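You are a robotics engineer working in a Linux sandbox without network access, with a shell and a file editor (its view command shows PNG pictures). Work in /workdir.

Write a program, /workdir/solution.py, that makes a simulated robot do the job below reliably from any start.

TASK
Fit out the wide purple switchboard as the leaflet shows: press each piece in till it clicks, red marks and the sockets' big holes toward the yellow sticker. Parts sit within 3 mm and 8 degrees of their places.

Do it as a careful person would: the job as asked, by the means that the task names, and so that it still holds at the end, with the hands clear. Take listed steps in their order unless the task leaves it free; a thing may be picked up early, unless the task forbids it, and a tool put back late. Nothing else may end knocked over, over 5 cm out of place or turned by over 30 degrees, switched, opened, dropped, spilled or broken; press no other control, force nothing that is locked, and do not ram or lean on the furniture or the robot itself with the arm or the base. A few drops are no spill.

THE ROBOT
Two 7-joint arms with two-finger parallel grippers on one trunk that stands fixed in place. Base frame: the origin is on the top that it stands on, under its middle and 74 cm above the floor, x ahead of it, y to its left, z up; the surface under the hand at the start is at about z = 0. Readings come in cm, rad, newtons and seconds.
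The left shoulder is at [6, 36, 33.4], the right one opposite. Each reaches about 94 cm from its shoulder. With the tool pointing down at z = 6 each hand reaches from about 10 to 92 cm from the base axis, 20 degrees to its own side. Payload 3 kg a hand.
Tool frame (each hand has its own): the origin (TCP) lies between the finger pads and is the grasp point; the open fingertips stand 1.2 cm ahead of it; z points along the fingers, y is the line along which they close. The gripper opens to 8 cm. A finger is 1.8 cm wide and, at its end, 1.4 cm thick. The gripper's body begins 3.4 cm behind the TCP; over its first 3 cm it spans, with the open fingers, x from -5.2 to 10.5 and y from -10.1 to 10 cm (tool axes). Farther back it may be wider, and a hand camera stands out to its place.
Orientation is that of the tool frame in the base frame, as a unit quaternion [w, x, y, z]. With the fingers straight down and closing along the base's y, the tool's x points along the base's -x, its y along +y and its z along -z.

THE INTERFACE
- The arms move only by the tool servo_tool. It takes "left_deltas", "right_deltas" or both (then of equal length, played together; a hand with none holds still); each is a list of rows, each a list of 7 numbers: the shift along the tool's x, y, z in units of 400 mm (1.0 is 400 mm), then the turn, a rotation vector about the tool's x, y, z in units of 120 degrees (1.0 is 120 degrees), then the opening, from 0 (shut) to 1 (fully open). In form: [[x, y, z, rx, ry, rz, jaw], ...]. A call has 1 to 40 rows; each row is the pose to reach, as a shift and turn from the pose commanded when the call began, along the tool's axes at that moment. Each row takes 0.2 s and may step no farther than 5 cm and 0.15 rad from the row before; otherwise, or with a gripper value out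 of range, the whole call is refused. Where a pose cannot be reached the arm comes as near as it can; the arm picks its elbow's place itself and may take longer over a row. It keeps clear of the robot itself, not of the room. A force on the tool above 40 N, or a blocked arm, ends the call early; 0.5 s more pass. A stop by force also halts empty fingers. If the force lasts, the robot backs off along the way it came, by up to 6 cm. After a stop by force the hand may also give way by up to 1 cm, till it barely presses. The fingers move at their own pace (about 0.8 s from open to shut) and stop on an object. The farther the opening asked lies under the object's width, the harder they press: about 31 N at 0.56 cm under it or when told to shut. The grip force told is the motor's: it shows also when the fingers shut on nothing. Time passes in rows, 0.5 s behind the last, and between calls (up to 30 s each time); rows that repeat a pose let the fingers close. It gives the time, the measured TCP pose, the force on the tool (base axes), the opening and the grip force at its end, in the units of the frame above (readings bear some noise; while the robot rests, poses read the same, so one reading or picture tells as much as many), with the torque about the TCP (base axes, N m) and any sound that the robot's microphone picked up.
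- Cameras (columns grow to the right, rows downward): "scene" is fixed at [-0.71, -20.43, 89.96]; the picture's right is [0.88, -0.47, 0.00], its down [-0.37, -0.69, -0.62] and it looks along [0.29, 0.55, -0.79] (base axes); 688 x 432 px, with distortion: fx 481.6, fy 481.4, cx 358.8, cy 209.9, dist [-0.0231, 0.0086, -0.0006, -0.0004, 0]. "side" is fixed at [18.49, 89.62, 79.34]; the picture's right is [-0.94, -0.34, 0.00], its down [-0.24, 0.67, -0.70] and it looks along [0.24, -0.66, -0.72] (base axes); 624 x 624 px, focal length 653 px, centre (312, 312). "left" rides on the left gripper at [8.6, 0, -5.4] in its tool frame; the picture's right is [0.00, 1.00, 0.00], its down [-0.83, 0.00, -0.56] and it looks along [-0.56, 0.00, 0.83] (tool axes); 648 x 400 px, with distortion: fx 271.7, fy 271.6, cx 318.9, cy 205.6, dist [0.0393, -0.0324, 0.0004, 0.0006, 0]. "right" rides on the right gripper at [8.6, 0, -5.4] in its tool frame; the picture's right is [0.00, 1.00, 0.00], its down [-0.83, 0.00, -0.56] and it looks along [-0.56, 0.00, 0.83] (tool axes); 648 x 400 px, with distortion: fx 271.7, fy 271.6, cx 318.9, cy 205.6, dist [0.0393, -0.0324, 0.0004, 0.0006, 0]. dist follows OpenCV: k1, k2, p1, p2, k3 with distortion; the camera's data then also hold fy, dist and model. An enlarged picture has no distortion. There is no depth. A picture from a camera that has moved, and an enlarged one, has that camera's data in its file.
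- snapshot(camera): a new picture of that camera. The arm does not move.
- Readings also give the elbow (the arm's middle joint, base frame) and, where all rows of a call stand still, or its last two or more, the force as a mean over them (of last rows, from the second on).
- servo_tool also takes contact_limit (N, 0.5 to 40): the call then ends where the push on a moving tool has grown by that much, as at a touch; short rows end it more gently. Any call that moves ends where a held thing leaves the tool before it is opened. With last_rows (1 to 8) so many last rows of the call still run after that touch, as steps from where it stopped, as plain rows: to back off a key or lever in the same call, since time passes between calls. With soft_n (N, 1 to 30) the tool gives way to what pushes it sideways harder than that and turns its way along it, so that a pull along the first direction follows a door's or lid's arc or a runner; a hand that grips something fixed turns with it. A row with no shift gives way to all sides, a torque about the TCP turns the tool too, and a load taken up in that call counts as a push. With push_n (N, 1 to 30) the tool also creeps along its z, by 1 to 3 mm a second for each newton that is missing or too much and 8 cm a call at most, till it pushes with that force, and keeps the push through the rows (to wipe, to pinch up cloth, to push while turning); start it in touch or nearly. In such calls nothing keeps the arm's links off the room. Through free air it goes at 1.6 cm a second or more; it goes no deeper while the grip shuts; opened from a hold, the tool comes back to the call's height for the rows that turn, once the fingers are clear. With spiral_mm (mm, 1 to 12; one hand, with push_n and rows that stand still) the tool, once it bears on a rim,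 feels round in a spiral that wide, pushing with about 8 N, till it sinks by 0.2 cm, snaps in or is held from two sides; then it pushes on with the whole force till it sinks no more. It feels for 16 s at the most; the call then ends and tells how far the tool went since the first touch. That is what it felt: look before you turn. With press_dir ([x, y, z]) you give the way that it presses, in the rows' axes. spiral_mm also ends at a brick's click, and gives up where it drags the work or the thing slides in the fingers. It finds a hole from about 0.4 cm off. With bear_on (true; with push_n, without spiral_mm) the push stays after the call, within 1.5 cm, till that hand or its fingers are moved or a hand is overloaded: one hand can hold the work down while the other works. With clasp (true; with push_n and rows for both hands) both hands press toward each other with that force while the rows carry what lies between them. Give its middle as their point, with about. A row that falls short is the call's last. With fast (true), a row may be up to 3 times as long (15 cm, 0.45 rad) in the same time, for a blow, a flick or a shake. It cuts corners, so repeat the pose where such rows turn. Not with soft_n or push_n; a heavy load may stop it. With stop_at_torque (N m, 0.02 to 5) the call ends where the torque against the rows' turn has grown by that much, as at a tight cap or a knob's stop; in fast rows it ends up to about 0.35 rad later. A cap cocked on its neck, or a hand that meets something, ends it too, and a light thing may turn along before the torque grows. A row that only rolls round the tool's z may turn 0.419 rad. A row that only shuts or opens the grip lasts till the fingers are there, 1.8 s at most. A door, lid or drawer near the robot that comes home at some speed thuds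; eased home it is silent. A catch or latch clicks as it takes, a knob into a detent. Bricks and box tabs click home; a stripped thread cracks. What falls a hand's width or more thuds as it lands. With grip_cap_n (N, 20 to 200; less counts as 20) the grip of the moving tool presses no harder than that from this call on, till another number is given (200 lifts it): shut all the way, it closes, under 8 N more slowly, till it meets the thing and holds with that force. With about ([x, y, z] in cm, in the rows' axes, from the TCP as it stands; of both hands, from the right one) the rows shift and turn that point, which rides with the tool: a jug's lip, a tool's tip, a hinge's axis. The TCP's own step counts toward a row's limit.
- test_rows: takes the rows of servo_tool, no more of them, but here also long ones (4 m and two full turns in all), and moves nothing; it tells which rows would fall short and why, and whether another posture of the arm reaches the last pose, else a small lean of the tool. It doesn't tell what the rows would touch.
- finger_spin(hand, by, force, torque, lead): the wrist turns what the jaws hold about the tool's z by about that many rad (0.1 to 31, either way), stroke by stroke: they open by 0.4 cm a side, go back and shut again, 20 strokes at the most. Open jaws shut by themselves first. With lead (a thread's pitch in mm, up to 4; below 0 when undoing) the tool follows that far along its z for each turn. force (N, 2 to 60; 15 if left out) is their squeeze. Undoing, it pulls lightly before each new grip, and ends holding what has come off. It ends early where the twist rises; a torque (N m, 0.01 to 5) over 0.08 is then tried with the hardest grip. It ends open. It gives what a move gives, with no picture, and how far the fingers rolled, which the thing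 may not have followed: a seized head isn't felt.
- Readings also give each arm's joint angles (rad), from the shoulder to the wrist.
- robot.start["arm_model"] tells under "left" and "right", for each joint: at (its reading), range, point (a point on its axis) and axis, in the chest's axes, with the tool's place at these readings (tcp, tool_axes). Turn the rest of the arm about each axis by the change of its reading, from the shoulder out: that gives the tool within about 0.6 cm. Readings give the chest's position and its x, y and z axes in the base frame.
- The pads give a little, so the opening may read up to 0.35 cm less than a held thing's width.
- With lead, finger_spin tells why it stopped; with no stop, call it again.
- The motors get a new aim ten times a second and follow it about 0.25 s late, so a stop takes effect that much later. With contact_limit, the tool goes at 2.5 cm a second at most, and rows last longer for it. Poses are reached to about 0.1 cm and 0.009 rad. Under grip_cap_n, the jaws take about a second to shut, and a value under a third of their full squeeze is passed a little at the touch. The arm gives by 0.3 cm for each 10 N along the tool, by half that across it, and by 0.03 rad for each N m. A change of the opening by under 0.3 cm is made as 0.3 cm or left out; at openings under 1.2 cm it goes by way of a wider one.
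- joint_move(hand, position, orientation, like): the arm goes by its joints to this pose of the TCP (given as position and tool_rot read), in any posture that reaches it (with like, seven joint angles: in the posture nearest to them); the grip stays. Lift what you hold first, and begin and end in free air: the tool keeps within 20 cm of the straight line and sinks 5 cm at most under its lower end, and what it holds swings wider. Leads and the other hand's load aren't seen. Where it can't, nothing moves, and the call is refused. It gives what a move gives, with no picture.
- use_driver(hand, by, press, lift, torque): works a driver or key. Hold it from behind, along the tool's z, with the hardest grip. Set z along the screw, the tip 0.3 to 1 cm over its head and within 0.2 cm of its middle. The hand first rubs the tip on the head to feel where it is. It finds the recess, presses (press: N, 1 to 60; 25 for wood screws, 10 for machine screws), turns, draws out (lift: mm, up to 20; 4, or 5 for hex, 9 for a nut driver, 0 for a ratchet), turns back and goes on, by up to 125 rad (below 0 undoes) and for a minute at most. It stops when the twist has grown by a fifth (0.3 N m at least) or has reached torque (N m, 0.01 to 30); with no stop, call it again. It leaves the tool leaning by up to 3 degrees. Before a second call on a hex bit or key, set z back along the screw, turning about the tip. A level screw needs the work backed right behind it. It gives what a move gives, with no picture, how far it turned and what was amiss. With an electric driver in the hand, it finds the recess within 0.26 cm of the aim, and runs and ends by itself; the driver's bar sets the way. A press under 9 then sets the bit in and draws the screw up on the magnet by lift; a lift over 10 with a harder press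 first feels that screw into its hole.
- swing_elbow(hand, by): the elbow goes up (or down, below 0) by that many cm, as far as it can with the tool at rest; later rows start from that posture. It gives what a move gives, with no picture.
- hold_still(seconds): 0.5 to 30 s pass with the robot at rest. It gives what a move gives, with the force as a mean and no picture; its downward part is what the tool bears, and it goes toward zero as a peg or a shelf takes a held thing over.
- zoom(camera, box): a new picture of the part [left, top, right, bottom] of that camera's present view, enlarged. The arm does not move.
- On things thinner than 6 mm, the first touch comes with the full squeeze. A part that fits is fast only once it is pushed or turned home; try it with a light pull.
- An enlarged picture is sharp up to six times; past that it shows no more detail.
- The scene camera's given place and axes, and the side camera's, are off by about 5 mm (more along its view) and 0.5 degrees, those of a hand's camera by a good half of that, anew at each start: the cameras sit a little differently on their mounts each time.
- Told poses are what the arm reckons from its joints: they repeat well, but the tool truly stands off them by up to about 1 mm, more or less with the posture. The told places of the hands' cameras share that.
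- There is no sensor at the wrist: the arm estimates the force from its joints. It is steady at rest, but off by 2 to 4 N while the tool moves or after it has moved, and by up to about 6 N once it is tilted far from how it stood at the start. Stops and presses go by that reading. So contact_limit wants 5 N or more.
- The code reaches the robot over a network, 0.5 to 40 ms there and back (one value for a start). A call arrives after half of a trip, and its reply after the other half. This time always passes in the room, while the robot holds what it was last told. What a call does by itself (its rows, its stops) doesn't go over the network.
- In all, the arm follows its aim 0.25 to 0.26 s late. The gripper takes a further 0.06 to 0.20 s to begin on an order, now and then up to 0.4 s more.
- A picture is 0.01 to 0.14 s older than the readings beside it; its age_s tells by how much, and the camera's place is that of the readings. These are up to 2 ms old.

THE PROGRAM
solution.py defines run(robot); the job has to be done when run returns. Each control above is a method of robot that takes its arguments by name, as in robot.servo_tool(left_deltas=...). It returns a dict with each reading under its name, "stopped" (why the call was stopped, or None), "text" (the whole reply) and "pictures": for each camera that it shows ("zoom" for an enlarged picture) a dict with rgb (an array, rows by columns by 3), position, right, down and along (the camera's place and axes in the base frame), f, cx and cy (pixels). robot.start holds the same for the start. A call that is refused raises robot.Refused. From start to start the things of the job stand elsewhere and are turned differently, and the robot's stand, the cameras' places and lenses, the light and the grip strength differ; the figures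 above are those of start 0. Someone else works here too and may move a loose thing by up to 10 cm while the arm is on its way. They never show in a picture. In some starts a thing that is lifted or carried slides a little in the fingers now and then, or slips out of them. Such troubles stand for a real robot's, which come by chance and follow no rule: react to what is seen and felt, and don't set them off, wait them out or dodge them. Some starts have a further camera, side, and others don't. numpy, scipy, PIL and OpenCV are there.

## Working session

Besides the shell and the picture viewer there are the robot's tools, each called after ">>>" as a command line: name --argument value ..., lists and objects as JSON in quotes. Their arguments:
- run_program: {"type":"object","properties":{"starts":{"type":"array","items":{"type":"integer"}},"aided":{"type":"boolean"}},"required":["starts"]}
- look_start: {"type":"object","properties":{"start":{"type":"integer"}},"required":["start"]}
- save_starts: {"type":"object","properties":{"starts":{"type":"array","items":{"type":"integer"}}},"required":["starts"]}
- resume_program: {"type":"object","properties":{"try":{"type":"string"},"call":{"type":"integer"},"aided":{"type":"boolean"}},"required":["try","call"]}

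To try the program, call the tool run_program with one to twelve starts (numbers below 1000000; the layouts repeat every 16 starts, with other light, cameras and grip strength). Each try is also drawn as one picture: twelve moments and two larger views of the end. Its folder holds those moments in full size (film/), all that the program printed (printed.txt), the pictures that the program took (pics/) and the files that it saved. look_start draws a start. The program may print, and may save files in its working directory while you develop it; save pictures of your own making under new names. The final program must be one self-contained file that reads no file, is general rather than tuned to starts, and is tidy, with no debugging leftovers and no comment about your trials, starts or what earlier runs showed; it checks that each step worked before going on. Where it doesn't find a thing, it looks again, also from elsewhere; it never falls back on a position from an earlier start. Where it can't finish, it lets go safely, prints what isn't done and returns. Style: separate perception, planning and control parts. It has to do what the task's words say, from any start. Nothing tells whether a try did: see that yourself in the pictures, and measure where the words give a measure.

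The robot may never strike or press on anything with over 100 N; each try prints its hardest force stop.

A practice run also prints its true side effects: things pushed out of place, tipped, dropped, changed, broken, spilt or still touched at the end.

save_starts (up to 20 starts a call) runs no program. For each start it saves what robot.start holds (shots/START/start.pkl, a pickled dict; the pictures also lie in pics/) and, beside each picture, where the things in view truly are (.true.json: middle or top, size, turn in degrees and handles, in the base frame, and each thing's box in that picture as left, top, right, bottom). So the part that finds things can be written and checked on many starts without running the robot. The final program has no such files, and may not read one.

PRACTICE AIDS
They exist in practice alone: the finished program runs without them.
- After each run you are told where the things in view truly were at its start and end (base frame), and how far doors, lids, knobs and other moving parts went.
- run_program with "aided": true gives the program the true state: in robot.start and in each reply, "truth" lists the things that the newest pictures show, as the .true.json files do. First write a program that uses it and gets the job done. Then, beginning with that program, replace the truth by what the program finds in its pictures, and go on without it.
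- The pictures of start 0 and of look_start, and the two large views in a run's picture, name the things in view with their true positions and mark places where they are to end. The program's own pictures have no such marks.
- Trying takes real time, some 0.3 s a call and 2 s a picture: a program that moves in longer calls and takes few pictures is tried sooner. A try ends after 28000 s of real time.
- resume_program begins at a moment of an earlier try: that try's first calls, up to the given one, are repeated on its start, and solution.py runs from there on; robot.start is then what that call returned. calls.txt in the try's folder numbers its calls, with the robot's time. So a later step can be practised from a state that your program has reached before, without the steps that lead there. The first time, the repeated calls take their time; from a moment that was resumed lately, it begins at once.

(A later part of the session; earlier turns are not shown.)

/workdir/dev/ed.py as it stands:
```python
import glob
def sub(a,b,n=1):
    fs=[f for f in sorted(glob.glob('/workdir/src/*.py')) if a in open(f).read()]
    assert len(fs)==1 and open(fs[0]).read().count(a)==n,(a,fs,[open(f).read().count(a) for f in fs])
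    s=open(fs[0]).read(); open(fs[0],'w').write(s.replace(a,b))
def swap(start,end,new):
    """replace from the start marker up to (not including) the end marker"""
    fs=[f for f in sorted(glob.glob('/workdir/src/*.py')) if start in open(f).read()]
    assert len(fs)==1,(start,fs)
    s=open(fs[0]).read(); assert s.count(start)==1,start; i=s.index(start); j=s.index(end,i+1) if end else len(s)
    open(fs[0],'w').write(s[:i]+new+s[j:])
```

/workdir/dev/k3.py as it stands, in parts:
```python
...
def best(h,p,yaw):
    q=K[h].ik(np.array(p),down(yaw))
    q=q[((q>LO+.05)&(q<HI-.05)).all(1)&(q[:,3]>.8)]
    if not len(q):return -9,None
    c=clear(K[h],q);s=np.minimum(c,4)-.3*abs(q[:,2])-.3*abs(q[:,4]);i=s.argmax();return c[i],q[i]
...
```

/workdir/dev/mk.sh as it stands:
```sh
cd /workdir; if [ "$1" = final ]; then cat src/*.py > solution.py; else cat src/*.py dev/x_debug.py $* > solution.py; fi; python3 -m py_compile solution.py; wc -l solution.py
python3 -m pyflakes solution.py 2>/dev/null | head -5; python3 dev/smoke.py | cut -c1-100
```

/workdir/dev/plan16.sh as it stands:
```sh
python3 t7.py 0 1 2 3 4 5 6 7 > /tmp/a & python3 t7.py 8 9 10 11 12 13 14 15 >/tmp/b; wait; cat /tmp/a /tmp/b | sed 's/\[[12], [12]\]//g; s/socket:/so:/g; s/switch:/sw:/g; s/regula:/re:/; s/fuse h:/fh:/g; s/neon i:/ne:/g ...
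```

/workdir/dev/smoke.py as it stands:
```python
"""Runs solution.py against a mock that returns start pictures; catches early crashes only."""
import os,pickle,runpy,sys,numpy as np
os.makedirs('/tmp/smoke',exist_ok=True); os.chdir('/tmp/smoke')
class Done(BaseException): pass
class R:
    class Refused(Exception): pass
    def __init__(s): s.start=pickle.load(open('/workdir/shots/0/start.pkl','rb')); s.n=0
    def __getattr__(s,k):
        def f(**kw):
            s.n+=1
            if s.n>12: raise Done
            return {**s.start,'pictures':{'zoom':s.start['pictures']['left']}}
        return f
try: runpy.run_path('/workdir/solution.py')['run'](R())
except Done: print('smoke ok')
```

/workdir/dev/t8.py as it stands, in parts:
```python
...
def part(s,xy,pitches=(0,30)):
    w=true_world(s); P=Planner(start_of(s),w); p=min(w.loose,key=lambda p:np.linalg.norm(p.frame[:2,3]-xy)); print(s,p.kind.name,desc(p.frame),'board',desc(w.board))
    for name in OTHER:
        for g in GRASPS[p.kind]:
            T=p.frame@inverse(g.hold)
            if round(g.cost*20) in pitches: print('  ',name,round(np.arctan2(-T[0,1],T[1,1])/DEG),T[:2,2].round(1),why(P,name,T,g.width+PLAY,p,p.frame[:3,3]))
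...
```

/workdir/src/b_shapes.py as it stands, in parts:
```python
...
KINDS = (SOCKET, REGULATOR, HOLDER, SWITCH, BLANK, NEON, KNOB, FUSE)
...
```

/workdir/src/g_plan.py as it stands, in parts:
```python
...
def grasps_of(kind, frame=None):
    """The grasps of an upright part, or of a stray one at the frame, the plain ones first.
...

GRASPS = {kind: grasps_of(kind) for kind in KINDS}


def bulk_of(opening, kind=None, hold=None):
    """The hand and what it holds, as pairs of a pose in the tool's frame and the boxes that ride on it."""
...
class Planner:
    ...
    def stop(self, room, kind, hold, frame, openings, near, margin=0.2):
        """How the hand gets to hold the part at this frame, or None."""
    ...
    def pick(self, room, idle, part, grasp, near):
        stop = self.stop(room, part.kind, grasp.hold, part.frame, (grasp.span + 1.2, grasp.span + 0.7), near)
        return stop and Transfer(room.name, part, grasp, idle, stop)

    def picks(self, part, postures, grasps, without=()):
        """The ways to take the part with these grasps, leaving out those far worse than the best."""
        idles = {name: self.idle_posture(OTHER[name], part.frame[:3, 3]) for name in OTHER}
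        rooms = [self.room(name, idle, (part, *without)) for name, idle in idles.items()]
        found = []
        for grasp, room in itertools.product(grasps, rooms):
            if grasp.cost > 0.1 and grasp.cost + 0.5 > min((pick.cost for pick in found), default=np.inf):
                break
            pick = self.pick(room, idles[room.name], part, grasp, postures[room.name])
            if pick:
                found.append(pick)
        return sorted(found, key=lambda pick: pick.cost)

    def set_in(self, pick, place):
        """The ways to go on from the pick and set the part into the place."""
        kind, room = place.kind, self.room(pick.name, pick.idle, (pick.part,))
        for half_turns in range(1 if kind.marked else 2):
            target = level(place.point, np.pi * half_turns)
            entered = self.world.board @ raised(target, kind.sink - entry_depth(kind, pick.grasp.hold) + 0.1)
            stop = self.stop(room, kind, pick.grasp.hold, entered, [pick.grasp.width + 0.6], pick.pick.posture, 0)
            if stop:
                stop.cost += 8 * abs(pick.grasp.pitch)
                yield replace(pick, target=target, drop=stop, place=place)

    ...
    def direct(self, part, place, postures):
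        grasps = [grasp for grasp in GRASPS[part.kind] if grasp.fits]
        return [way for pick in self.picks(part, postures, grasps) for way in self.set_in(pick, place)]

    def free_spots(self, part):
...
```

```bash
cd /workdir/dev; python3 - <<'E'
from ed import *
sub('''GRASPS = {kind: grasps_of(kind) for kind in KINDS}
''','''GRASPS = {kind: grasps_of(kind) for kind in KINDS}
FITTING_GRASPS = {kind: [replace(grasp, cost=grasp.cost + 8 * abs(grasp.pitch)) for grasp in grasps if grasp.fits]
                  for kind, grasps in GRASPS.items()}
''')
sub('''    def picks(self, part, postures, grasps, without=()):
        """The ways to take the part with these grasps, leaving out those far worse than the best."""''',
'''    def picks(self, part, postures, grasps, without=(), place=None):
        """The ways to take the part with these grasps, and on to the place, leaving out those far worse than the best."""''')
sub('''            if pick:
                found.append(pick)
''','''            if pick:
                found += self.set_in(pick, place) if place else [pick]
''')
sub('''                stop.cost += 8 * abs(pick.grasp.pitch)
''','')
sub('''        grasps = [grasp for grasp in GRASPS[part.kind] if grasp.fits]
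        return [way for pick in self.picks(part, postures, grasps) for way in self.set_in(pick, place)]
''','''        return self.picks(part, postures, FITTING_GRASPS[part.kind], place=place)
''')
E
bash plan16.sh; cd ..; bash dev/mk.sh
```

```text
0 11 s so:r2.3 so:r3.0 re:r4.2 fh:r1.8 sw:r7.7P sw:r2.5 S[23.5 32.2]c0.0 sw:r2.6 sw:r4.0 S[21.5 39.4]c1.5 sw:r2.6 sw:l3.2 S[34.8 48.4]c0.7 sw:r2.9 sw:l1.5 S[47.3 49.3]c0.0 sw:r2.5 bl:l4.9 ne:r2.6 knob:r0.6 fuse:r0.8
1 8 s so:l2.4 so:l2.3 re:l0.9 fh:l3.0 sw:r2.4 sw:r2.6 sw:r3.1 sw:r5.8P sw:r2.4 S[16.5 18.2]c0.0 sw:r3.9 bl:l3.2[2, 3] S[55.1 32.8]c1.5 bl:l2.5 ne:r3.7 knob:r2.2 fuse:r3.4
2 22 s so:r4.5P so:r3.8 re:r1.1 fh:r2.4 S[14.  21.3]c1.5 fh:l3.2 sw:l2.2 S[47.8 39.9]c0.0 sw:r5.6P sw:l5.2 S[21.5 52.8]c1.5 sw:r2.7 sw:l2.0 S[44.  54.4]c0.0 sw:r2.6 sw:l2.1 S[35.7 59.9]c0.0 sw:r2.6 sw:l3.4 S[17.2 59.2]c1.5 sw:r2.5 bl:l1.3 S[47.5 62.4]c0.0 bl:r2.5 ne:r8.9P knob:r2.2 fuse:l6.1 S[24.6 47.5]c4.2 fuse:l2.0
3 13 s so:r2.2 so:l2.4 re:l1.4 fh:r2.7 S[12.7  1. ]c0.7 fh:r2.9 sw:r2.2 sw:r2.4 sw:r3.2 sw:r3.3 S[20.  26.9]c0.0 sw:r3.2 sw:r1.4 S[39.6 32.5]c0.0 sw:r3.2 bl:l0.9 S[54.3 42.6]c0.0 bl:l2.8 ne:r3.3 knob:r1.2 fuse:r3.7P
4 10 s so:r3.4 so:l2.5 re:l0.5 fh:l5.0P sw:r2.5 sw:r4.1 sw:l3.7 sw:r3.7 S[10.  17.3]c0.7 sw:r3.8 sw:l8.1 S[ 3.2 23.2]c4.2 sw:l2.8 bl:r3.0 ne:r3.2 knob:r1.8 fuse:r4.9P
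5 20 s so:r3.2 so:r3.3 re:r1.4 fh:r1.7 sw:r2.5 sw:r7.3P sw:l6.7P sw:l8.0P sw:l4.1 S[22.1 43.9]c2.2 sw:l4.0 bl:l4.7 ne:r2.6 knob:r1.3 fuse:r4.3 S[15.4 27.3]c1.5 fuse:r1.3
6 14 s so:r1.6 so:r1.9 re:r1.1 fh:r2.5 sw:r3.2 S[10.5 22.4]c0.7 sw:r2.6 sw:l2.1 S[42.2 45.7]c0.0 sw:r2.9 sw:l10.5P sw:l5.5 S[16.2 46.5]c2.2 sw:r2.8 sw:l1.9 S[59.8 52.1]c0.7 sw:r3.2 bl:r2.2 S[21.  30.3]c0.0 bl:r2.5 ne:r2.5 S[11.1  4.6]c0.7 ne:r2.6 knob:r1.0 fuse:r0.8
7 13 s so:r2.4 so:l2.1 re:l0.7 fh:l2.5 sw:r2.5 sw:r3.1 sw:r1.9 S[28.3 32.9]c0.0 sw:r3.5 sw:r1.6 S[42.1 32.5]c0.0 sw:r3.1 sw:l4.0 S[25.1 42. ]c2.2 sw:l3.0 bl:l3.6 ne:l1.1 S[20.3 -1.1]c0.0 ne:r3.2 knob:l0.7 fuse:l1.8
8 7 s so:r2.5 so:r3.3 re:r1.0 fh:r2.0 sw:r2.5 sw:r2.8 sw:r4.4 sw:l3.6 sw:r8.2P bl:r2.9 ne:r2.4 knob:r0.6 fuse:l1.8
9 7 s so:l2.1 so:l3.1 S[38.  -8.3]c2.0 so:l1.3 re:l2.4 fh:l3.2 sw:r2.8 sw:r3.1 sw:r3.1 sw:l3.3 sw:r6.8P bl:r3.7 ne:l3.8 S[ 6.7 -7.4]c0.7 ne:r2.6 knob:l1.1 fuse:l1.1
10 17 s so:r2.2 so:r2.5 re:r1.2 fh:r2.5 sw:r3.8 S[19.6 29.2]c2.0 sw:r2.6 sw:l2.5 S[39.8 44.5]c0.0 sw:r2.6 sw:l4.7 S[32.2 45.6]c2.2 sw:r2.6 sw:l4.4 S[17.3 47.7]c2.2 sw:r2.9 sw:l1.9 S[38.3 52.1]c0.7 sw:r2.6 bl:l3.6 ne:l1.2 S[ 15.5 -10.5]c0.0 ne:r2.7 knob:r0.8 fuse:r2.1
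11 4 s so:l2.5 so:l2.5 re:l1.2 fh:l1.8 sw:r2.4 sw:r2.8 sw:r3.4 sw:r4.0 sw:r6.1P bl:l3.3 ne:r3.4 S[9.5 4.7]c1.5 ne:r2.9 knob:r1.9 fuse:r4.6P
12 20 s so:r2.8 so:l3.1 S[  2.6 -11.4]c0.7 so:l2.2 re:l1.0 fh:l5.1P sw:r2.8 sw:r3.8 sw:r3.9 sw:r2.6 S[24.2 35.6]c0.7 sw:r3.4 sw:l3.5[2, 3] S[57.8 36.6]c1.5 sw:l3.3 bl:r3.0 ne:l0.8 S[ 16.7 -16.2]c0.0 ne:r3.1 knob:l1.1 fuse:r9.2 S[ 7.9 22.9]c4.5 fuse:r1.5
13 14 s so:l4.7 S[11.6 -0.6]c2.0 so:l2.5 so:l2.4 S[ 14.7 -23.5]c0.7 so:l2.2 re:l2.8 S[ 50.3 -13.8]c1.5 regula:l0.7 fh:l6.2P sw:r2.5 sw:r2.4 sw:r3.3 sw:r4.2 sw:r5.0 S[19.8 38. ]c3.5 sw:r3.5 bl:r10.0 S[12.2 25. ]c6.5 bl:r3.5 ne:r3.3 knob:l0.7 fuse:l4.3P
14 10 s so:r2.8 so:l2.0 re:l1.0 fh:r2.6 sw:r2.3 sw:r2.6 sw:r4.3 S[17.9 27.9]c2.0 sw:r3.0 sw:r2.9 S[24.1 36.7]c0.7 sw:r2.9 sw:l9.4 S[57.1 38. ]c6.5 sw:l2.7 bl:l3.1 ne:r3.2 knob:l1.1 fuse:r2.5
15 20 s so:r3.4 so:r3.6 re:r2.9 fh:r2.1 sw:r2.4 sw:r5.2P sw:r2.6 S[13.7 22.7]c0.7 sw:r4.0 sw:r2.6 S[23.8 38.4]c0.7 sw:r3.2 sw:l2.0 S[53.9 41. ]c0.7 sw:l3.0 bl:l3.8 ne:l1.2 S[ 12.9 -11. ]c0.0 ne:r3.2 knob:l0.8 fuse:r0.8
1977 solution.py
Stopping: the left hand fell short.
Not fitted: socket, socket, regulator, fuse holder, switch, switch, switch, switch, switch, blank, n
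```

>>> run_program --starts '[2,5,12,15]'

```text
start 2: the program ran to its end; ended at 1387 s after 652 calls; force stops 4, the hardest at 40 N; side effects: none; picture: runs/026_start2/film.png
truly, at the start (base frame, cm): wide purple switchboard middle [36.5, 34.5, 2.5], turned -90.0 degrees; clip-in switch middle [44.0, 54.4, 1.1], turned 28.0 degrees; clip-in switch middle [21.5, 52.8, 1.1], turned -78.0 degrees; clip-in switch middle [17.2, 59.2, 1.1], turned -71.0 degrees; clip-in switch middle [47.8, 39.9, 1.1], turned 7.0 degrees; clip-in switch middle [35.7, 59.9, 1.1], turned 131.0 degrees; clip-in blank middle [47.5, 62.4, 0.9], turned 97.0 degrees; neon indicator middle [17.4, 9.3, 1.1], turned -173.0 degrees; clip-in socket middle [22.1, 35.4, 0.8], turned -174.0 degrees; clip-in socket middle [33.3, 11.8, 0.8], turned -154.0 degrees; fan regulator middle [44.3, 12.4, 2.0], turned 123.0 degrees; fuse holder middle [14.0, 21.3, 0.9], turned 159.0 degrees; regulator knob middle [20.8, 28.3, 0.9], turned 120.0 degrees; blue fuse middle [24.6, 47.5, 1.4], turned 1.0 degrees; yellow lamp dome middle [44.0, -5.0, 2.9], turned -90.0 degrees; switchboard leaflet middle [62.2, 34.0, 13.3], turned -90.0 degrees
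truly, at the end (base frame, cm): wide purple switchboard middle [37.2, 35.1, 2.5], turned -90.0 degrees; clip-in switch middle [33.2, 35.1, 4.7], turned -90.0 degrees; clip-in switch middle [33.2, 38.7, 4.7], turned -89.0 degrees; clip-in switch middle [33.2, 27.9, 4.7], turned -90.0 degrees; clip-in switch middle [33.2, 42.3, 4.7], turned -90.0 degrees; clip-in switch middle [33.2, 31.5, 4.7], turned -90.0 degrees; clip-in blank middle [33.3, 24.3, 4.5], turned 90.0 degrees; neon indicator middle [33.2, 45.9, 4.7], turned 90.0 degrees; clip-in socket middle [40.2, 33.3, 4.6], turned -90.0 degrees; clip-in socket middle [40.2, 40.2, 4.6], turned -90.0 degrees; fan regulator middle [40.3, 26.0, 4.6], turned -90.0 degrees; fuse holder middle [40.2, 45.9, 4.5], turned -90.0 degrees; regulator knob middle [40.3, 26.0, 6.3], turned -85.0 degrees; blue fuse middle [39.9, 45.9, 6.1], turned 90.0 degrees
Not fitted: fuse.

start 5: the program ran to its end; ended at 1154 s after 674 calls; force stops 0; side effects: none; picture: runs/026_start5/film.png
truly, at the start (base frame, cm): wide purple switchboard middle [36.5, 19.5, 2.5], turned -90.0 degrees; clip-in switch middle [23.7, 12.1, 1.1], turned -16.0 degrees; clip-in switch middle [29.9, 41.2, 1.1], turned 113.0 degrees; clip-in switch middle [38.0, 38.2, 1.1], turned 85.0 degrees; clip-in switch middle [44.6, 46.5, 1.1], turned 21.0 degrees; clip-in switch middle [22.1, 43.9, 1.1], turned 47.0 degrees; clip-in blank middle [37.8, 44.7, 0.9], turned 153.0 degrees; neon indicator middle [39.3, 1.2, 1.1], turned -66.0 degrees; clip-in socket middle [28.0, -9.0, 0.8], turned 71.0 degrees; clip-in socket middle [15.4, -0.7, 0.8], turned -59.0 degrees; fan regulator middle [27.5, 0.8, 2.0], turned -86.0 degrees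; fuse holder middle [39.7, -8.7, 0.9], turned -80.0 degrees; regulator knob middle [16.9, 12.1, 0.9], turned 99.0 degrees; blue fuse middle [15.4, 27.3, 1.4], turned -33.0 degrees; switchboard leaflet middle [60.1, 19.5, 13.3], turned -87.0 degrees; long side middle [50.0, 61.0, 2.0], turned -2.0 degrees
truly, at the end (base frame, cm): wide purple switchboard middle [37.5, 19.8, 2.5], turned -90.0 degrees; clip-in switch middle [33.5, 27.0, 4.7], turned -90.0 degrees; clip-in switch middle [33.5, 23.4, 4.7], turned -90.0 degrees; clip-in switch middle [33.5, 16.2, 4.7], turned -89.0 degrees; clip-in switch middle [33.5, 19.8, 4.7], turned -90.0 degrees; clip-in switch middle [33.5, 12.6, 4.7], turned -89.0 degrees; clip-in blank middle [33.5, 9.0, 4.5], turned 90.0 degrees; neon indicator middle [33.5, 30.6, 4.7], turned -90.0 degrees; clip-in socket middle [40.5, 18.0, 4.6], turned -90.0 degrees; clip-in socket middle [40.5, 24.9, 4.6], turned -90.0 degrees; fan regulator middle [40.5, 10.7, 4.6], turned -90.0 degrees; fuse holder middle [41.9, 31.6, 5.9], turned -100.0 degrees; regulator knob middle [40.5, 10.7, 6.3], turned -87.0 degrees; blue fuse middle [33.0, -3.0, 1.4], turned 0.0 degrees
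Not fitted: fuse holder, fuse.

start 12: the program ran to its end; ended at 1359 s after 765 calls; force stops 1, the hardest at 40 N; side effects: none; picture: runs/026_start12/film.png
truly, at the start (base frame, cm): wide purple switchboard middle [31.3, 11.6, 2.5], turned -94.0 degrees; clip-in switch middle [14.7, 6.2, 1.1], turned 67.0 degrees; clip-in switch middle [16.9, 23.8, 1.1], turned 122.0 degrees; clip-in switch middle [40.5, 33.3, 1.1], turned 8.0 degrees; clip-in switch middle [57.8, 36.6, 1.1], turned -52.0 degrees; clip-in switch middle [24.2, 35.6, 1.1], turned 59.0 degrees; clip-in blank middle [33.6, 33.4, 0.9], turned 156.0 degrees; neon indicator middle [16.7, -16.2, 1.1], turned -109.0 degrees; clip-in socket middle [2.6, -11.4, 0.8], turned 167.0 degrees; clip-in socket middle [12.5, 14.8, 0.8], turned 30.0 degrees; fan regulator middle [32.2, -11.0, 2.0], turned -22.0 degrees; fuse holder middle [31.0, -19.7, 0.9], turned 23.0 degrees; regulator knob middle [24.2, -14.8, 0.9], turned 28.0 degrees; blue fuse middle [7.9, 22.9, 1.4], turned 101.0 degrees; switchboard leaflet middle [56.9, 9.5, 13.3], turned -90.0 degrees; long side middle [45.0, 57.5, 2.0], turned 2.0 degrees
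truly, at the end (base frame, cm): wide purple switchboard middle [32.2, 12.2, 2.5], turned -94.0 degrees; clip-in switch middle [28.2, 12.5, 4.7], turned -94.0 degrees; clip-in switch middle [28.5, 16.1, 4.7], turned -94.0 degrees; clip-in switch middle [28.7, 19.7, 4.7], turned -94.0 degrees; clip-in switch middle [27.7, 5.3, 4.7], turned -94.0 degrees; clip-in switch middle [28.0, 8.9, 4.7], turned -94.0 degrees; clip-in blank middle [27.5, 1.7, 4.5], turned 86.0 degrees; neon indicator middle [28.9, 23.3, 4.7], turned -93.0 degrees; clip-in socket middle [35.1, 10.2, 4.6], turned -94.0 degrees; clip-in socket middle [35.5, 17.1, 4.6], turned -94.0 degrees; fan regulator middle [34.6, 2.9, 4.6], turned -94.0 degrees; fuse holder middle [36.5, 22.7, 5.5], turned 86.0 degrees; regulator knob middle [34.6, 2.9, 6.3], turned -89.0 degrees; blue fuse middle [33.0, -12.0, 1.4], turned 135.0 degrees
Not fitted: fuse holder, fuse.

start 15: the program ran to its end; ended at 777 s after 430 calls; force stops 1, the hardest at 40 N; side effects: none; picture: runs/026_start15/film.png
truly, at the start (base frame, cm): wide purple switchboard middle [36.5, 14.5, 2.5], turned -90.0 degrees; clip-in switch middle [13.7, 22.7, 1.1], turned 64.0 degrees; clip-in switch middle [31.8, 38.3, 1.1], turned -63.0 degrees; clip-in switch middle [53.9, 41.0, 1.1], turned -169.0 degrees; clip-in switch middle [47.7, 7.8, 1.1], turned -175.0 degrees; clip-in switch middle [23.8, 38.4, 1.1], turned -86.0 degrees; clip-in blank middle [43.2, 39.4, 0.9], turned -64.0 degrees; neon indicator middle [12.9, -11.0, 1.1], turned -153.0 degrees; clip-in socket middle [17.4, -0.4, 0.8], turned -101.0 degrees; clip-in socket middle [35.9, -6.1, 0.8], turned 130.0 degrees; fan regulator middle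 [45.6, -6.2, 2.0], turned -97.0 degrees; fuse holder middle [42.6, -19.0, 0.9], turned 106.0 degrees; regulator knob middle [20.2, -8.7, 0.9], turned -119.0 degrees; blue fuse middle [24.4, 10.5, 1.4], turned 69.0 degrees; switchboard leaflet middle [61.2, 14.9, 13.3], turned -91.0 degrees; long side middle [50.0, 56.0, 2.0], turned -2.0 degrees
truly, at the end (base frame, cm): wide purple switchboard middle [37.4, 14.8, 2.5], turned -90.0 degrees; clip-in switch middle [33.4, 14.8, 4.7], turned -90.0 degrees; clip-in switch middle [33.3, 22.0, 4.7], turned -90.0 degrees; clip-in switch middle [33.4, 7.6, 4.7], turned -89.0 degrees; clip-in switch middle [33.3, 18.4, 4.7], turned -89.0 degrees; clip-in switch middle [33.4, 11.2, 4.7], turned -89.0 degrees; clip-in blank middle [33.4, 4.0, 4.5], turned -90.0 degrees; neon indicator middle [33.3, 25.6, 4.7], turned -89.0 degrees; clip-in socket middle [40.3, 19.9, 4.6], turned -90.0 degrees; clip-in socket middle [40.4, 13.0, 4.6], turned -89.0 degrees; fan regulator middle [40.4, 5.7, 4.6], turned -90.0 degrees; fuse holder middle [40.3, 25.6, 4.5], turned -90.0 degrees; regulator knob middle [40.4, 5.7, 6.3], turned -85.0 degrees; blue fuse middle [40.4, 25.6, 5.4], turned 90.0 degrees
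All parts are fitted.
```

```bash
cd /workdir/runs; for s in 2 5 12 15; do echo == $s; grep -E "SETBACK|=======|REFUSED" 026_start$s/debug.txt | cut -c1-170; done
```

```text
== 2
[  22 t  40.1 r   66] transfer =========== socket (-5.1, 3, -1.25) right from [33.31 11.88 -0.  ] y-154.3 t0.0 cost 4.5 grasp 2.8 w 5.4 direct (0.5s)
[  45 t  86.7 r   99] transfer =========== socket (1.8, 3, -1.25) right from [22.05 35.48  0.  ] y-174.2 t0.0 cost 4.0 grasp 0.0 w 5.4 direct (0.1s)
[  48 t  92.0 r  103] !!!!!! SETBACK the socket is not where it was
[  65 t 123.8 r  156] transfer =========== socket (1.8, 3, -1.25) right from [22.01 35.46 -0.  ] y-174.2 t0.0 cost 6.9 grasp 3.8 w 5.4 STAGE [33.  6.  0.] y-135.0 t0.0 (5
[  79 t 169.9 r  193] transfer =========== socket (1.8, 3, -1.25) right from [33.  6.  0.] y-135.0 t0.0 cost 1.6 grasp 0.0 w 5.4 direct (0.1s)
[ 104 t 213.3 r  233] transfer =========== regulator (9.1, 3, -2.4) right from [44.21 12.48 -0.  ] y122.8 t0.0 cost 1.1 grasp 0.0 w 5.4 direct (0.3s)
[ 128 t 253.7 r  274] transfer =========== fuse holder (-10.8, 3, -1.35) right from [13.93 21.38 -0.  ] y158.6 t0.0 cost 2.4 grasp 1.5 w 5.8 STAGE [33.  6.  0.] y-135.1 t
[ 136 t 272.6 r  290] !!!!!! SETBACK the fingers did not close on the fuse holder
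[ 149 t 283.9 r  334] transfer =========== fuse holder (-10.8, 3, -1.35) right from [18.71 19.64 -0.  ] y155.9 t0.0 cost 0.8 grasp 0.0 w 5.8 STAGE [33.  6.  0.] y134.9 t0
[ 163 t 343.4 r  371] transfer =========== fuse holder (-10.8, 3, -1.35) left from [33.  6.  0.] y134.9 t0.0 cost 3.2 grasp 0.0 w 5.8 direct (0.1s)
[ 187 t 387.3 r  429] transfer =========== switch (-7.2, -4, -1.35) left from [47.79 39.92 -0.  ] y7.2 t0.0 cost 2.2 grasp 0.0 w 5.8 STAGE [33.  6.  0.] y45.1 t0.0 (6.1s)
[ 200 t 422.8 r  460] transfer =========== switch (-7.2, -4, -1.35) right from [33.  6.  0.] y45.1 t0.0 cost 5.9 grasp 2.8 w 5.8 direct (0.7s)
[ 223 t 467.5 r  506] transfer =========== switch (-3.6, -4, -1.35) left from [21.42 52.96 -0.  ] y-77.6 t0.0 cost 5.2 grasp 1.5 w 2.7 STAGE [33.  6.  0.] y-45.2 t0.0 (3.
[ 237 t 506.9 r  530] transfer =========== switch (-3.6, -4, -1.35) right from [33.  6.  0.] y-45.2 t0.0 cost 2.8 grasp 0.0 w 5.8 direct (0.4s)
[ 264 t 553.9 r  574] transfer =========== switch (0.0, -4, -1.35) left from [44.03 54.46 -0.  ] y28.2 t0.0 cost 2.0 grasp 0.0 w 2.7 STAGE [33.  6.  0.] y-135.0 t0.0 (2.9
[ 280 t 592.2 r  600] transfer =========== switch (0.0, -4, -1.35) right from [33.  6.  0.] y-135.0 t0.0 cost 2.6 grasp 0.0 w 5.8 direct (0.3s)
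[ 304 t 635.8 r  642] transfer =========== switch (3.6, -4, -1.35) left from [35.71 60.   -0.  ] y130.9 t0.0 cost 2.0 grasp 0.0 w 5.8 STAGE [33.  6.  0.] y-45.1 t0.0 (3.5
[ 318 t 671.3 r  672] transfer =========== switch (3.6, -4, -1.35) right from [33.  6.  0.] y-45.1 t0.0 cost 2.6 grasp 0.0 w 5.8 direct (0.1s)
[ 342 t 713.6 r  714] transfer =========== switch (7.2, -4, -1.35) left from [17.15 59.26 -0.  ] y-70.9 t0.0 cost 3.8 grasp 1.5 w 5.8 STAGE [33.  6.  0.] y-135.1 t0.0 (4.
[ 356 t 750.8 r  744] transfer =========== switch (7.2, -4, -1.35) right from [33.  6.  0.] y-135.1 t0.0 cost 2.5 grasp 0.0 w 5.8 direct (0.1s)
[ 380 t 792.1 r  785] transfer =========== blank (10.8, -4, -1.35) left from [47.52 62.45  0.  ] y96.6 t0.0 cost 1.4 grasp 0.0 w 5.8 STAGE [33.  6.  0.] y44.9 t0.0 (3.0s)
[ 395 t 830.1 r  809] transfer =========== blank (10.8, -4, -1.35) right from [33.  6.  0.] y44.9 t0.0 cost 2.5 grasp 0.0 w 5.8 direct (0.1s)
[ 419 t 870.0 r  853] transfer =========== neon indicator (-10.8, -4, -1.35) right from [17.36  9.42 -0.  ] y7.1 t0.0 cost 9.0 grasp 5.7 w 5.8 direct (4.2s)
[ 428 t 889.0 r  865]    REFUSED joint_move it found no way there; nothing moved [33.16 43.98 14.  ] [ 0.82  1.11  0.61  1.17 -0.56  0.52 -3.29]
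[ 446 t 918.6 r  894] transfer =========== knob (9.1, 3, 0.37) right from [20.88 28.33 -0.  ] y119.1 t0.0 cost 2.2 grasp 0.0 w 2.6 direct (0.2s)
[ 469 t 959.4 r  932] transfer =========== fuse (-10.8, 3, -0.95) left from [24.64 47.56 -0.  ] y0.6 t0.0 cost 4.3 grasp 2.2 w 1.8 STAGE [33.  6.  0.] y-44.8 t0.0 (2.9s)
[ 484 t 998.0 r  960] transfer =========== fuse (-10.8, 3, -0.95) left from [33.  6.  0.] y-44.8 t0.0 cost 2.0 grasp 0.0 w 3.6 direct (0.3s)
[ 500 t1025.3 r  992] !!!!!! SETBACK the fuse does not stand in its place
[ 551 t1142.5 r 1153] transfer =========== fuse (-10.8, 3, -0.95) right from [26.13 -4.01 -0.  ] y4.7 t0.0 cost 2.2 grasp 1.5 w 1.8 STAGE [33.  6.  0.] y-44.8 t0.0 (3.6s)
[ 553 t1155.3 r 1161] !!!!!! SETBACK the fuse is not where it was
[ 598 t1245.6 r 1291] transfer =========== fuse (-10.8, 3, -0.95) right from [26.17 -3.8  -0.  ] y1.4 t0.0 cost 2.9 grasp 1.5 w 1.8 STAGE [33.  6.  0.] y-44.8 t0.0 (5.0s)
[ 600 t1265.2 r 1301] !!!!!! SETBACK the fuse is not where it was
[ 646 t1363.5 r 1451] transfer =========== fuse (-10.8, 3, -0.95) left from [26.5 -4.  -0. ] y-15.7 t0.0 cost 6.2 grasp 2.8 w 3.6 direct (4.1s)
[ 650 t1382.3 r 1462] !!!!!! SETBACK the fuse is not where it was
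== 5
[  16 t  14.9 r   48] transfer =========== socket (-5.1, 3, -1.25) left from [15.49 -0.65 -0.  ] y-59.1 t0.0 cost 3.5 grasp 0.0 w 5.6 direct (0.8s)
[  38 t  70.3 r   83] transfer =========== socket (1.8, 3, -1.25) left from [28.08 -8.93 -0.  ] y71.2 t0.0 cost 3.3 grasp 0.0 w 5.4 direct (0.1s)
[  61 t 109.1 r  111] transfer =========== regulator (9.1, 3, -2.4) left from [27.58  0.84 -0.  ] y-85.6 t0.0 cost 1.7 grasp 0.0 w 5.4 direct (0.3s)
[  85 t 148.8 r  143] transfer =========== fuse holder (-10.8, 3, -1.35) left from [39.72 -8.64 -0.  ] y100.0 t0.0 cost 2.7 grasp 0.0 w 5.8 direct (0.2s)
[ 101 t 175.9 r  167] !!!!!! SETBACK the fuse holder does not stand in its place
[ 147 t 262.8 r  295] transfer =========== fuse holder (-10.8, 3, -1.35) NONE (0.0s)
[ 147 t 262.8 r  295] !!!!!! SETBACK no fuse holder is to be seen where it can be taken
[ 191 t 361.3 r  447] transfer =========== fuse holder (-10.8, 3, -1.35) NONE (0.0s)
[ 191 t 361.3 r  447] !!!!!! SETBACK no fuse holder is to be seen where it can be taken
[ 238 t 468.9 r  590] transfer =========== fuse holder (-10.8, 3, -1.35) NONE (0.0s)
[ 238 t 468.9 r  590] !!!!!! SETBACK no fuse holder is to be seen where it can be taken
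[ 238 t 468.9 r  590] transfer =========== switch (-7.2, -4, -1.35) right from [23.62 11.91 -0.  ] y-15.6 t0.0 cost 2.7 grasp 0.0 w 5.8 direct (0.5s)
[ 260 t 514.0 r  630] transfer =========== switch (-3.6, -4, -1.35) right from [29.8 41.1 -0. ] y113.4 t0.0 cost 7.3 grasp 2.8 w 5.8 direct (3.4s)
[ 285 t 562.9 r  682] transfer =========== switch (0.0, -4, -1.35) left from [44.51 46.43 -0.  ] y21.4 t0.0 cost 6.4 grasp 2.8 w 5.8 direct (3.2s)
[ 311 t 606.0 r  723] transfer =========== switch (3.6, -4, -1.35) left from [37.89 38.19 -0.  ] y84.9 t0.0 cost 7.8 grasp 2.8 w 5.8 direct (5.7s)
[ 333 t 647.6 r  766] transfer =========== switch (7.2, -4, -1.35) left from [22.17 43.89 -0.  ] y47.0 t0.0 cost 4.0 grasp 2.2 w 5.8 STAGE [21.  3.  0.] y-89.4 t0.0 (5.8s
[ 345 t 681.0 r  792] transfer =========== switch (7.2, -4, -1.35) right from [21.  3.  0.] y-89.4 t0.0 cost 2.9 grasp 0.0 w 5.8 direct (0.2s)
[ 374 t 725.5 r  832] transfer =========== blank (10.8, -4, -1.35) left from [37.8  44.66 -0.  ] y152.6 t0.0 cost 4.7 grasp 0.0 w 5.8 direct (0.3s)
[ 398 t 769.2 r  872] transfer =========== neon indicator (-10.8, -4, -1.35) right from [39.42  1.23 -0.  ] y114.1 t0.0 cost 1.1 grasp 0.0 w 5.8 direct (0.1s)
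[ 436 t 830.8 r  933] transfer =========== knob (9.1, 3, 0.37) right from [16.87 11.97 -0.  ] y99.9 t0.0 cost 1.3 grasp 0.0 w 2.6 direct (0.9s)
[ 459 t 869.7 r  977] transfer =========== fuse (-10.8, 3, -0.95) right from [15.42 27.15 -0.  ] y-31.5 t0.0 cost 4.3 grasp 1.5 w 3.6 STAGE [33. -3.  0.] y-44.8 t0.0 (3.4
[ 473 t 903.5 r 1004] transfer =========== fuse (-10.8, 3, -0.95) right from [33. -3.  0.] y-44.8 t0.0 cost 1.3 grasp 0.0 w 3.6 direct (0.5s)
[ 518 t 953.5 r 1069] !!!!!! SETBACK the fuse does not go into its place
[ 525 t 968.8 r 1082] transfer =========== fuse (-10.8, 3, -0.95) right from [33. -3.  0.] y-45.0 t0.0 cost 1.2 grasp 0.0 w 3.6 direct (0.3s)
[ 568 t1013.3 r 1149] !!!!!! SETBACK the fuse does not go into its place
[ 575 t1029.0 r 1162] transfer =========== fuse (-10.8, 3, -0.95) right from [33. -3.  0.] y-45.0 t0.0 cost 1.4 grasp 0.0 w 1.8 direct (0.3s)
[ 618 t1075.5 r 1228] !!!!!! SETBACK the fuse does not go into its place
[ 624 t1090.6 r 1244] transfer =========== fuse (-10.8, 3, -0.95) right from [33. -3.  0.] y0.0 t0.0 cost 0.8 grasp 0.0 w 1.8 direct (0.3s)
[ 666 t1134.2 r 1300] !!!!!! SETBACK the fuse does not go into its place
== 12
[  16 t  14.1 r   48] transfer =========== socket (-5.1, 3, -1.25) right from [12.55 14.66 -0.  ] y30.1 t0.0 cost 2.8 grasp 0.0 w 5.6 direct (0.2s)
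[  41 t  75.8 r   91] transfer =========== socket (1.8, 3, -1.25) left from [  2.59 -11.47  -0.  ] y167.2 t0.0 cost 3.0 grasp 0.7 w 5.6 STAGE [18. -6.  0.] y-94.2 t0.0 (4
[  57 t 119.2 r  123] transfer =========== socket (1.8, 3, -1.25) left from [18. -6.  0.] y-94.2 t0.0 cost 2.3 grasp 0.0 w 5.4 direct (0.3s)
[  80 t 157.3 r  153] transfer =========== regulator (9.1, 3, -2.4) left from [ 32.16 -11.04  -0.  ] y-21.7 t0.0 cost 1.0 grasp 0.0 w 5.4 direct (0.3s)
[ 102 t 194.7 r  194] transfer =========== fuse holder (-10.8, 3, -1.35) left from [ 30.9  -19.71  -0.  ] y22.6 t0.0 cost 1.8 grasp 0.0 w 2.7 STAGE [ 39. -12.   0.] y85.6
[ 115 t 224.7 r  223] transfer =========== fuse holder (-10.8, 3, -1.35) right from [ 39. -12.   0.] y85.6 t0.0 cost 2.1 grasp 0.0 w 5.8 direct (0.2s)
[ 140 t 265.1 r  264] !!!!!! SETBACK the fuse holder does not stand in its place
[ 191 t 369.1 r  407] transfer =========== fuse holder (-10.8, 3, -1.35) NONE (0.0s)
[ 191 t 369.1 r  407] !!!!!! SETBACK no fuse holder is to be seen where it can be taken
[ 239 t 489.3 r  578] transfer =========== fuse holder (-10.8, 3, -1.35) NONE (0.0s)
[ 239 t 489.3 r  578] !!!!!! SETBACK no fuse holder is to be seen where it can be taken
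[ 286 t 591.3 r  714] transfer =========== fuse holder (-10.8, 3, -1.35) NONE (0.0s)
[ 286 t 591.3 r  714] !!!!!! SETBACK no fuse holder is to be seen where it can be taken
[ 286 t 591.3 r  714] transfer =========== switch (-7.2, -4, -1.35) right from [40.56 33.22 -0.  ] y8.0 t0.0 cost 2.9 grasp 0.0 w 5.8 direct (0.3s)
[ 308 t 639.7 r  755] transfer =========== switch (-3.6, -4, -1.35) right from [17.04 23.74 -0.  ] y122.0 t0.0 cost 3.8 grasp 0.0 w 5.8 direct (0.2s)
[ 336 t 683.0 r  794] transfer =========== switch (0.0, -4, -1.35) right from [14.79  6.17 -0.  ] y67.2 t0.0 cost 3.7 grasp 0.0 w 5.8 direct (0.2s)
[ 359 t 720.9 r  832] transfer =========== switch (3.6, -4, -1.35) right from [24.3  35.52 -0.  ] y59.6 t0.0 cost 1.8 grasp 0.7 w 2.7 STAGE [ 39. -12.   0.] y85.8 t0.0 (4
[ 373 t 753.9 r  858] transfer =========== switch (3.6, -4, -1.35) right from [ 39. -12.   0.] y85.8 t0.0 cost 3.6 grasp 0.0 w 5.8 direct (0.4s)
[ 396 t 794.4 r  901] transfer =========== switch (7.2, -4, -1.35) left from [57.85 36.48  0.  ] y-52.0 t0.0 cost 2.9 grasp 1.5 w 5.8 STAGE [ 39. -12.   0.] y130.6 t0.0 (
[ 413 t 839.7 r  931] transfer =========== switch (7.2, -4, -1.35) left from [ 39. -12.   0.] y130.6 t0.0 cost 3.3 grasp 0.0 w 5.8 direct (0.2s)
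[ 435 t 877.6 r  967] transfer =========== blank (10.8, -4, -1.35) right from [33.61 33.35 -0.  ] y155.5 t0.0 cost 2.9 grasp 0.0 w 5.8 direct (0.1s)
[ 460 t 919.9 r 1009] transfer =========== neon indicator (-10.8, -4, -1.35) left from [ 16.69 -16.2   -0.  ] y71.2 t0.0 cost 0.8 grasp 0.0 w 5.8 STAGE [ 39. -12.   0.] y
[ 475 t 953.2 r 1036] transfer =========== neon indicator (-10.8, -4, -1.35) right from [ 39. -12.   0.] y86.7 t0.0 cost 1.4 grasp 0.0 w 5.8 direct (0.2s)
[ 503 t1000.4 r 1083] transfer =========== knob (9.1, 3, 0.37) left from [ 24.06 -14.82  -0.  ] y26.2 t0.0 cost 1.1 grasp 0.0 w 2.6 direct (0.8s)
[ 528 t1043.0 r 1131] transfer =========== fuse (-10.8, 3, -0.95) right from [ 7.94 22.87 -0.  ] y100.8 t0.0 cost 9.2 grasp 4.5 w 3.6 STAGE [ 33. -12.   0.] y131.0 t0.0 (
[ 544 t1085.8 r 1162] transfer =========== fuse (-10.8, 3, -0.95) right from [ 33. -12.   0.] y131.0 t0.0 cost 1.5 grasp 0.0 w 1.8 direct (0.2s)
[ 595 t1137.7 r 1241] !!!!!! SETBACK the fuse does not go into its place
[ 601 t1151.6 r 1252] transfer =========== fuse (-10.8, 3, -0.95) right from [ 33. -12.   0.] y135.0 t0.0 cost 1.9 grasp 0.0 w 3.6 direct (0.3s)
[ 649 t1204.3 r 1323] !!!!!! SETBACK the fuse does not go into its place
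[ 655 t1218.8 r 1335] transfer =========== fuse (-10.8, 3, -0.95) right from [ 33. -12.   0.] y135.0 t0.0 cost 1.7 grasp 0.0 w 1.8 direct (0.3s)
[ 703 t1271.2 r 1419] !!!!!! SETBACK the fuse does not go into its place
[ 709 t1285.2 r 1437] transfer =========== fuse (-10.8, 3, -0.95) right from [ 33. -12.   0.] y135.0 t0.0 cost 4.0 grasp 2.8 w 1.8 direct (1.2s)
[ 757 t1339.8 r 1523] !!!!!! SETBACK the fuse does not go into its place
== 15
[  16 t  14.9 r   49] transfer =========== socket (-5.1, 3, -1.25) left from [17.44 -0.42 -0.  ] y-100.8 t0.0 cost 3.0 grasp 0.0 w 5.6 direct (0.4s)
[  38 t  68.8 r   82] transfer =========== socket (1.8, 3, -1.25) left from [35.88 -6.15 -0.  ] y130.1 t0.0 cost 2.8 grasp 0.0 w 5.4 direct (0.1s)
[  60 t 106.7 r  109] transfer =========== regulator (9.1, 3, -2.4) left from [45.67 -6.16 -0.  ] y-96.6 t0.0 cost 2.5 grasp 0.0 w 5.6 direct (0.1s)
[  82 t 142.7 r  143] transfer =========== fuse holder (-10.8, 3, -1.35) right from [ 42.58 -19.05  -0.  ] y105.6 t0.0 cost 2.7 grasp 1.5 w 5.8 STAGE [33. -9.  0.] y90.3 
[  95 t 176.2 r  167] transfer =========== fuse holder (-10.8, 3, -1.35) right from [33. -9.  0.] y90.3 t0.0 cost 2.1 grasp 0.0 w 5.8 direct (0.3s)
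[ 131 t 228.8 r  233] !!!!!! SETBACK the fuse holder does not go into its place
[ 137 t 243.2 r  250] transfer =========== fuse holder (-10.8, 3, -1.35) right from [33. -9.  0.] y90.0 t0.0 cost 2.4 grasp 0.0 w 5.8 direct (0.2s)
[ 161 t 284.5 r  292] transfer =========== switch (-7.2, -4, -1.35) right from [31.71 38.33 -0.  ] y-63.3 t0.0 cost 2.7 grasp 0.0 w 5.8 direct (0.1s)
[ 185 t 325.5 r  326] transfer =========== switch (-3.6, -4, -1.35) right from [47.74  8.04 -0.  ] y-174.6 t0.0 cost 3.3 grasp 0.0 w 5.8 direct (0.1s)
[ 208 t 362.7 r  366] transfer =========== switch (0.0, -4, -1.35) right from [13.79 22.53 -0.  ] y63.8 t0.0 cost 2.8 grasp 0.7 w 2.7 STAGE [18.  3.  0.] y179.7 t0.0 (6.1
[ 221 t 395.4 r  391] transfer =========== switch (0.0, -4, -1.35) right from [18.  3.  0.] y179.7 t0.0 cost 3.8 grasp 0.0 w 5.8 direct (0.4s)
[ 244 t 433.5 r  444] transfer =========== switch (3.6, -4, -1.35) right from [23.79 38.38 -0.  ] y-85.7 t0.0 cost 2.7 grasp 0.7 w 2.7 STAGE [33. -9.  0.] y-135.4 t0.0 (7
[ 258 t 470.8 r  473] transfer =========== switch (3.6, -4, -1.35) right from [33. -9.  0.] y-135.4 t0.0 cost 3.2 grasp 0.0 w 5.8 direct (0.2s)
[ 281 t 506.7 r  514] transfer =========== switch (7.2, -4, -1.35) left from [53.84 41.16 -0.  ] y-169.2 t0.0 cost 1.4 grasp 0.0 w 2.7 STAGE [33. -9.  0.] y-135.4 t0.0 (4
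[ 297 t 546.9 r  540] transfer =========== switch (7.2, -4, -1.35) left from [33. -9.  0.] y-135.4 t0.0 cost 2.9 grasp 0.0 w 5.8 direct (0.1s)
[ 319 t 581.9 r  574] transfer =========== blank (10.8, -4, -1.35) left from [43.07 39.31 -0.  ] y116.7 t0.0 cost 3.9 grasp 0.0 w 5.8 direct (0.2s)
[ 342 t 619.5 r  615] transfer =========== neon indicator (-10.8, -4, -1.35) left from [ 13.07 -10.99  -0.  ] y27.5 t0.0 cost 1.3 grasp 0.0 w 2.7 STAGE [33. -9.  0.] y90.
[ 355 t 650.8 r  641] transfer =========== neon indicator (-10.8, -4, -1.35) right from [33. -9.  0.] y90.6 t0.0 cost 3.2 grasp 0.0 w 5.8 direct (0.2s)
[ 379 t 692.6 r  680] transfer =========== knob (9.1, 3, 0.37) left from [20.2  -8.66 -0.  ] y-117.5 t0.0 cost 0.8 grasp 0.0 w 2.6 direct (0.6s)
[ 404 t 731.9 r  719] transfer =========== fuse (-10.8, 3, -0.95) right from [24.41 10.61  0.  ] y70.3 t0.0 cost 0.8 grasp 0.0 w 1.8 direct (0.2s)
```

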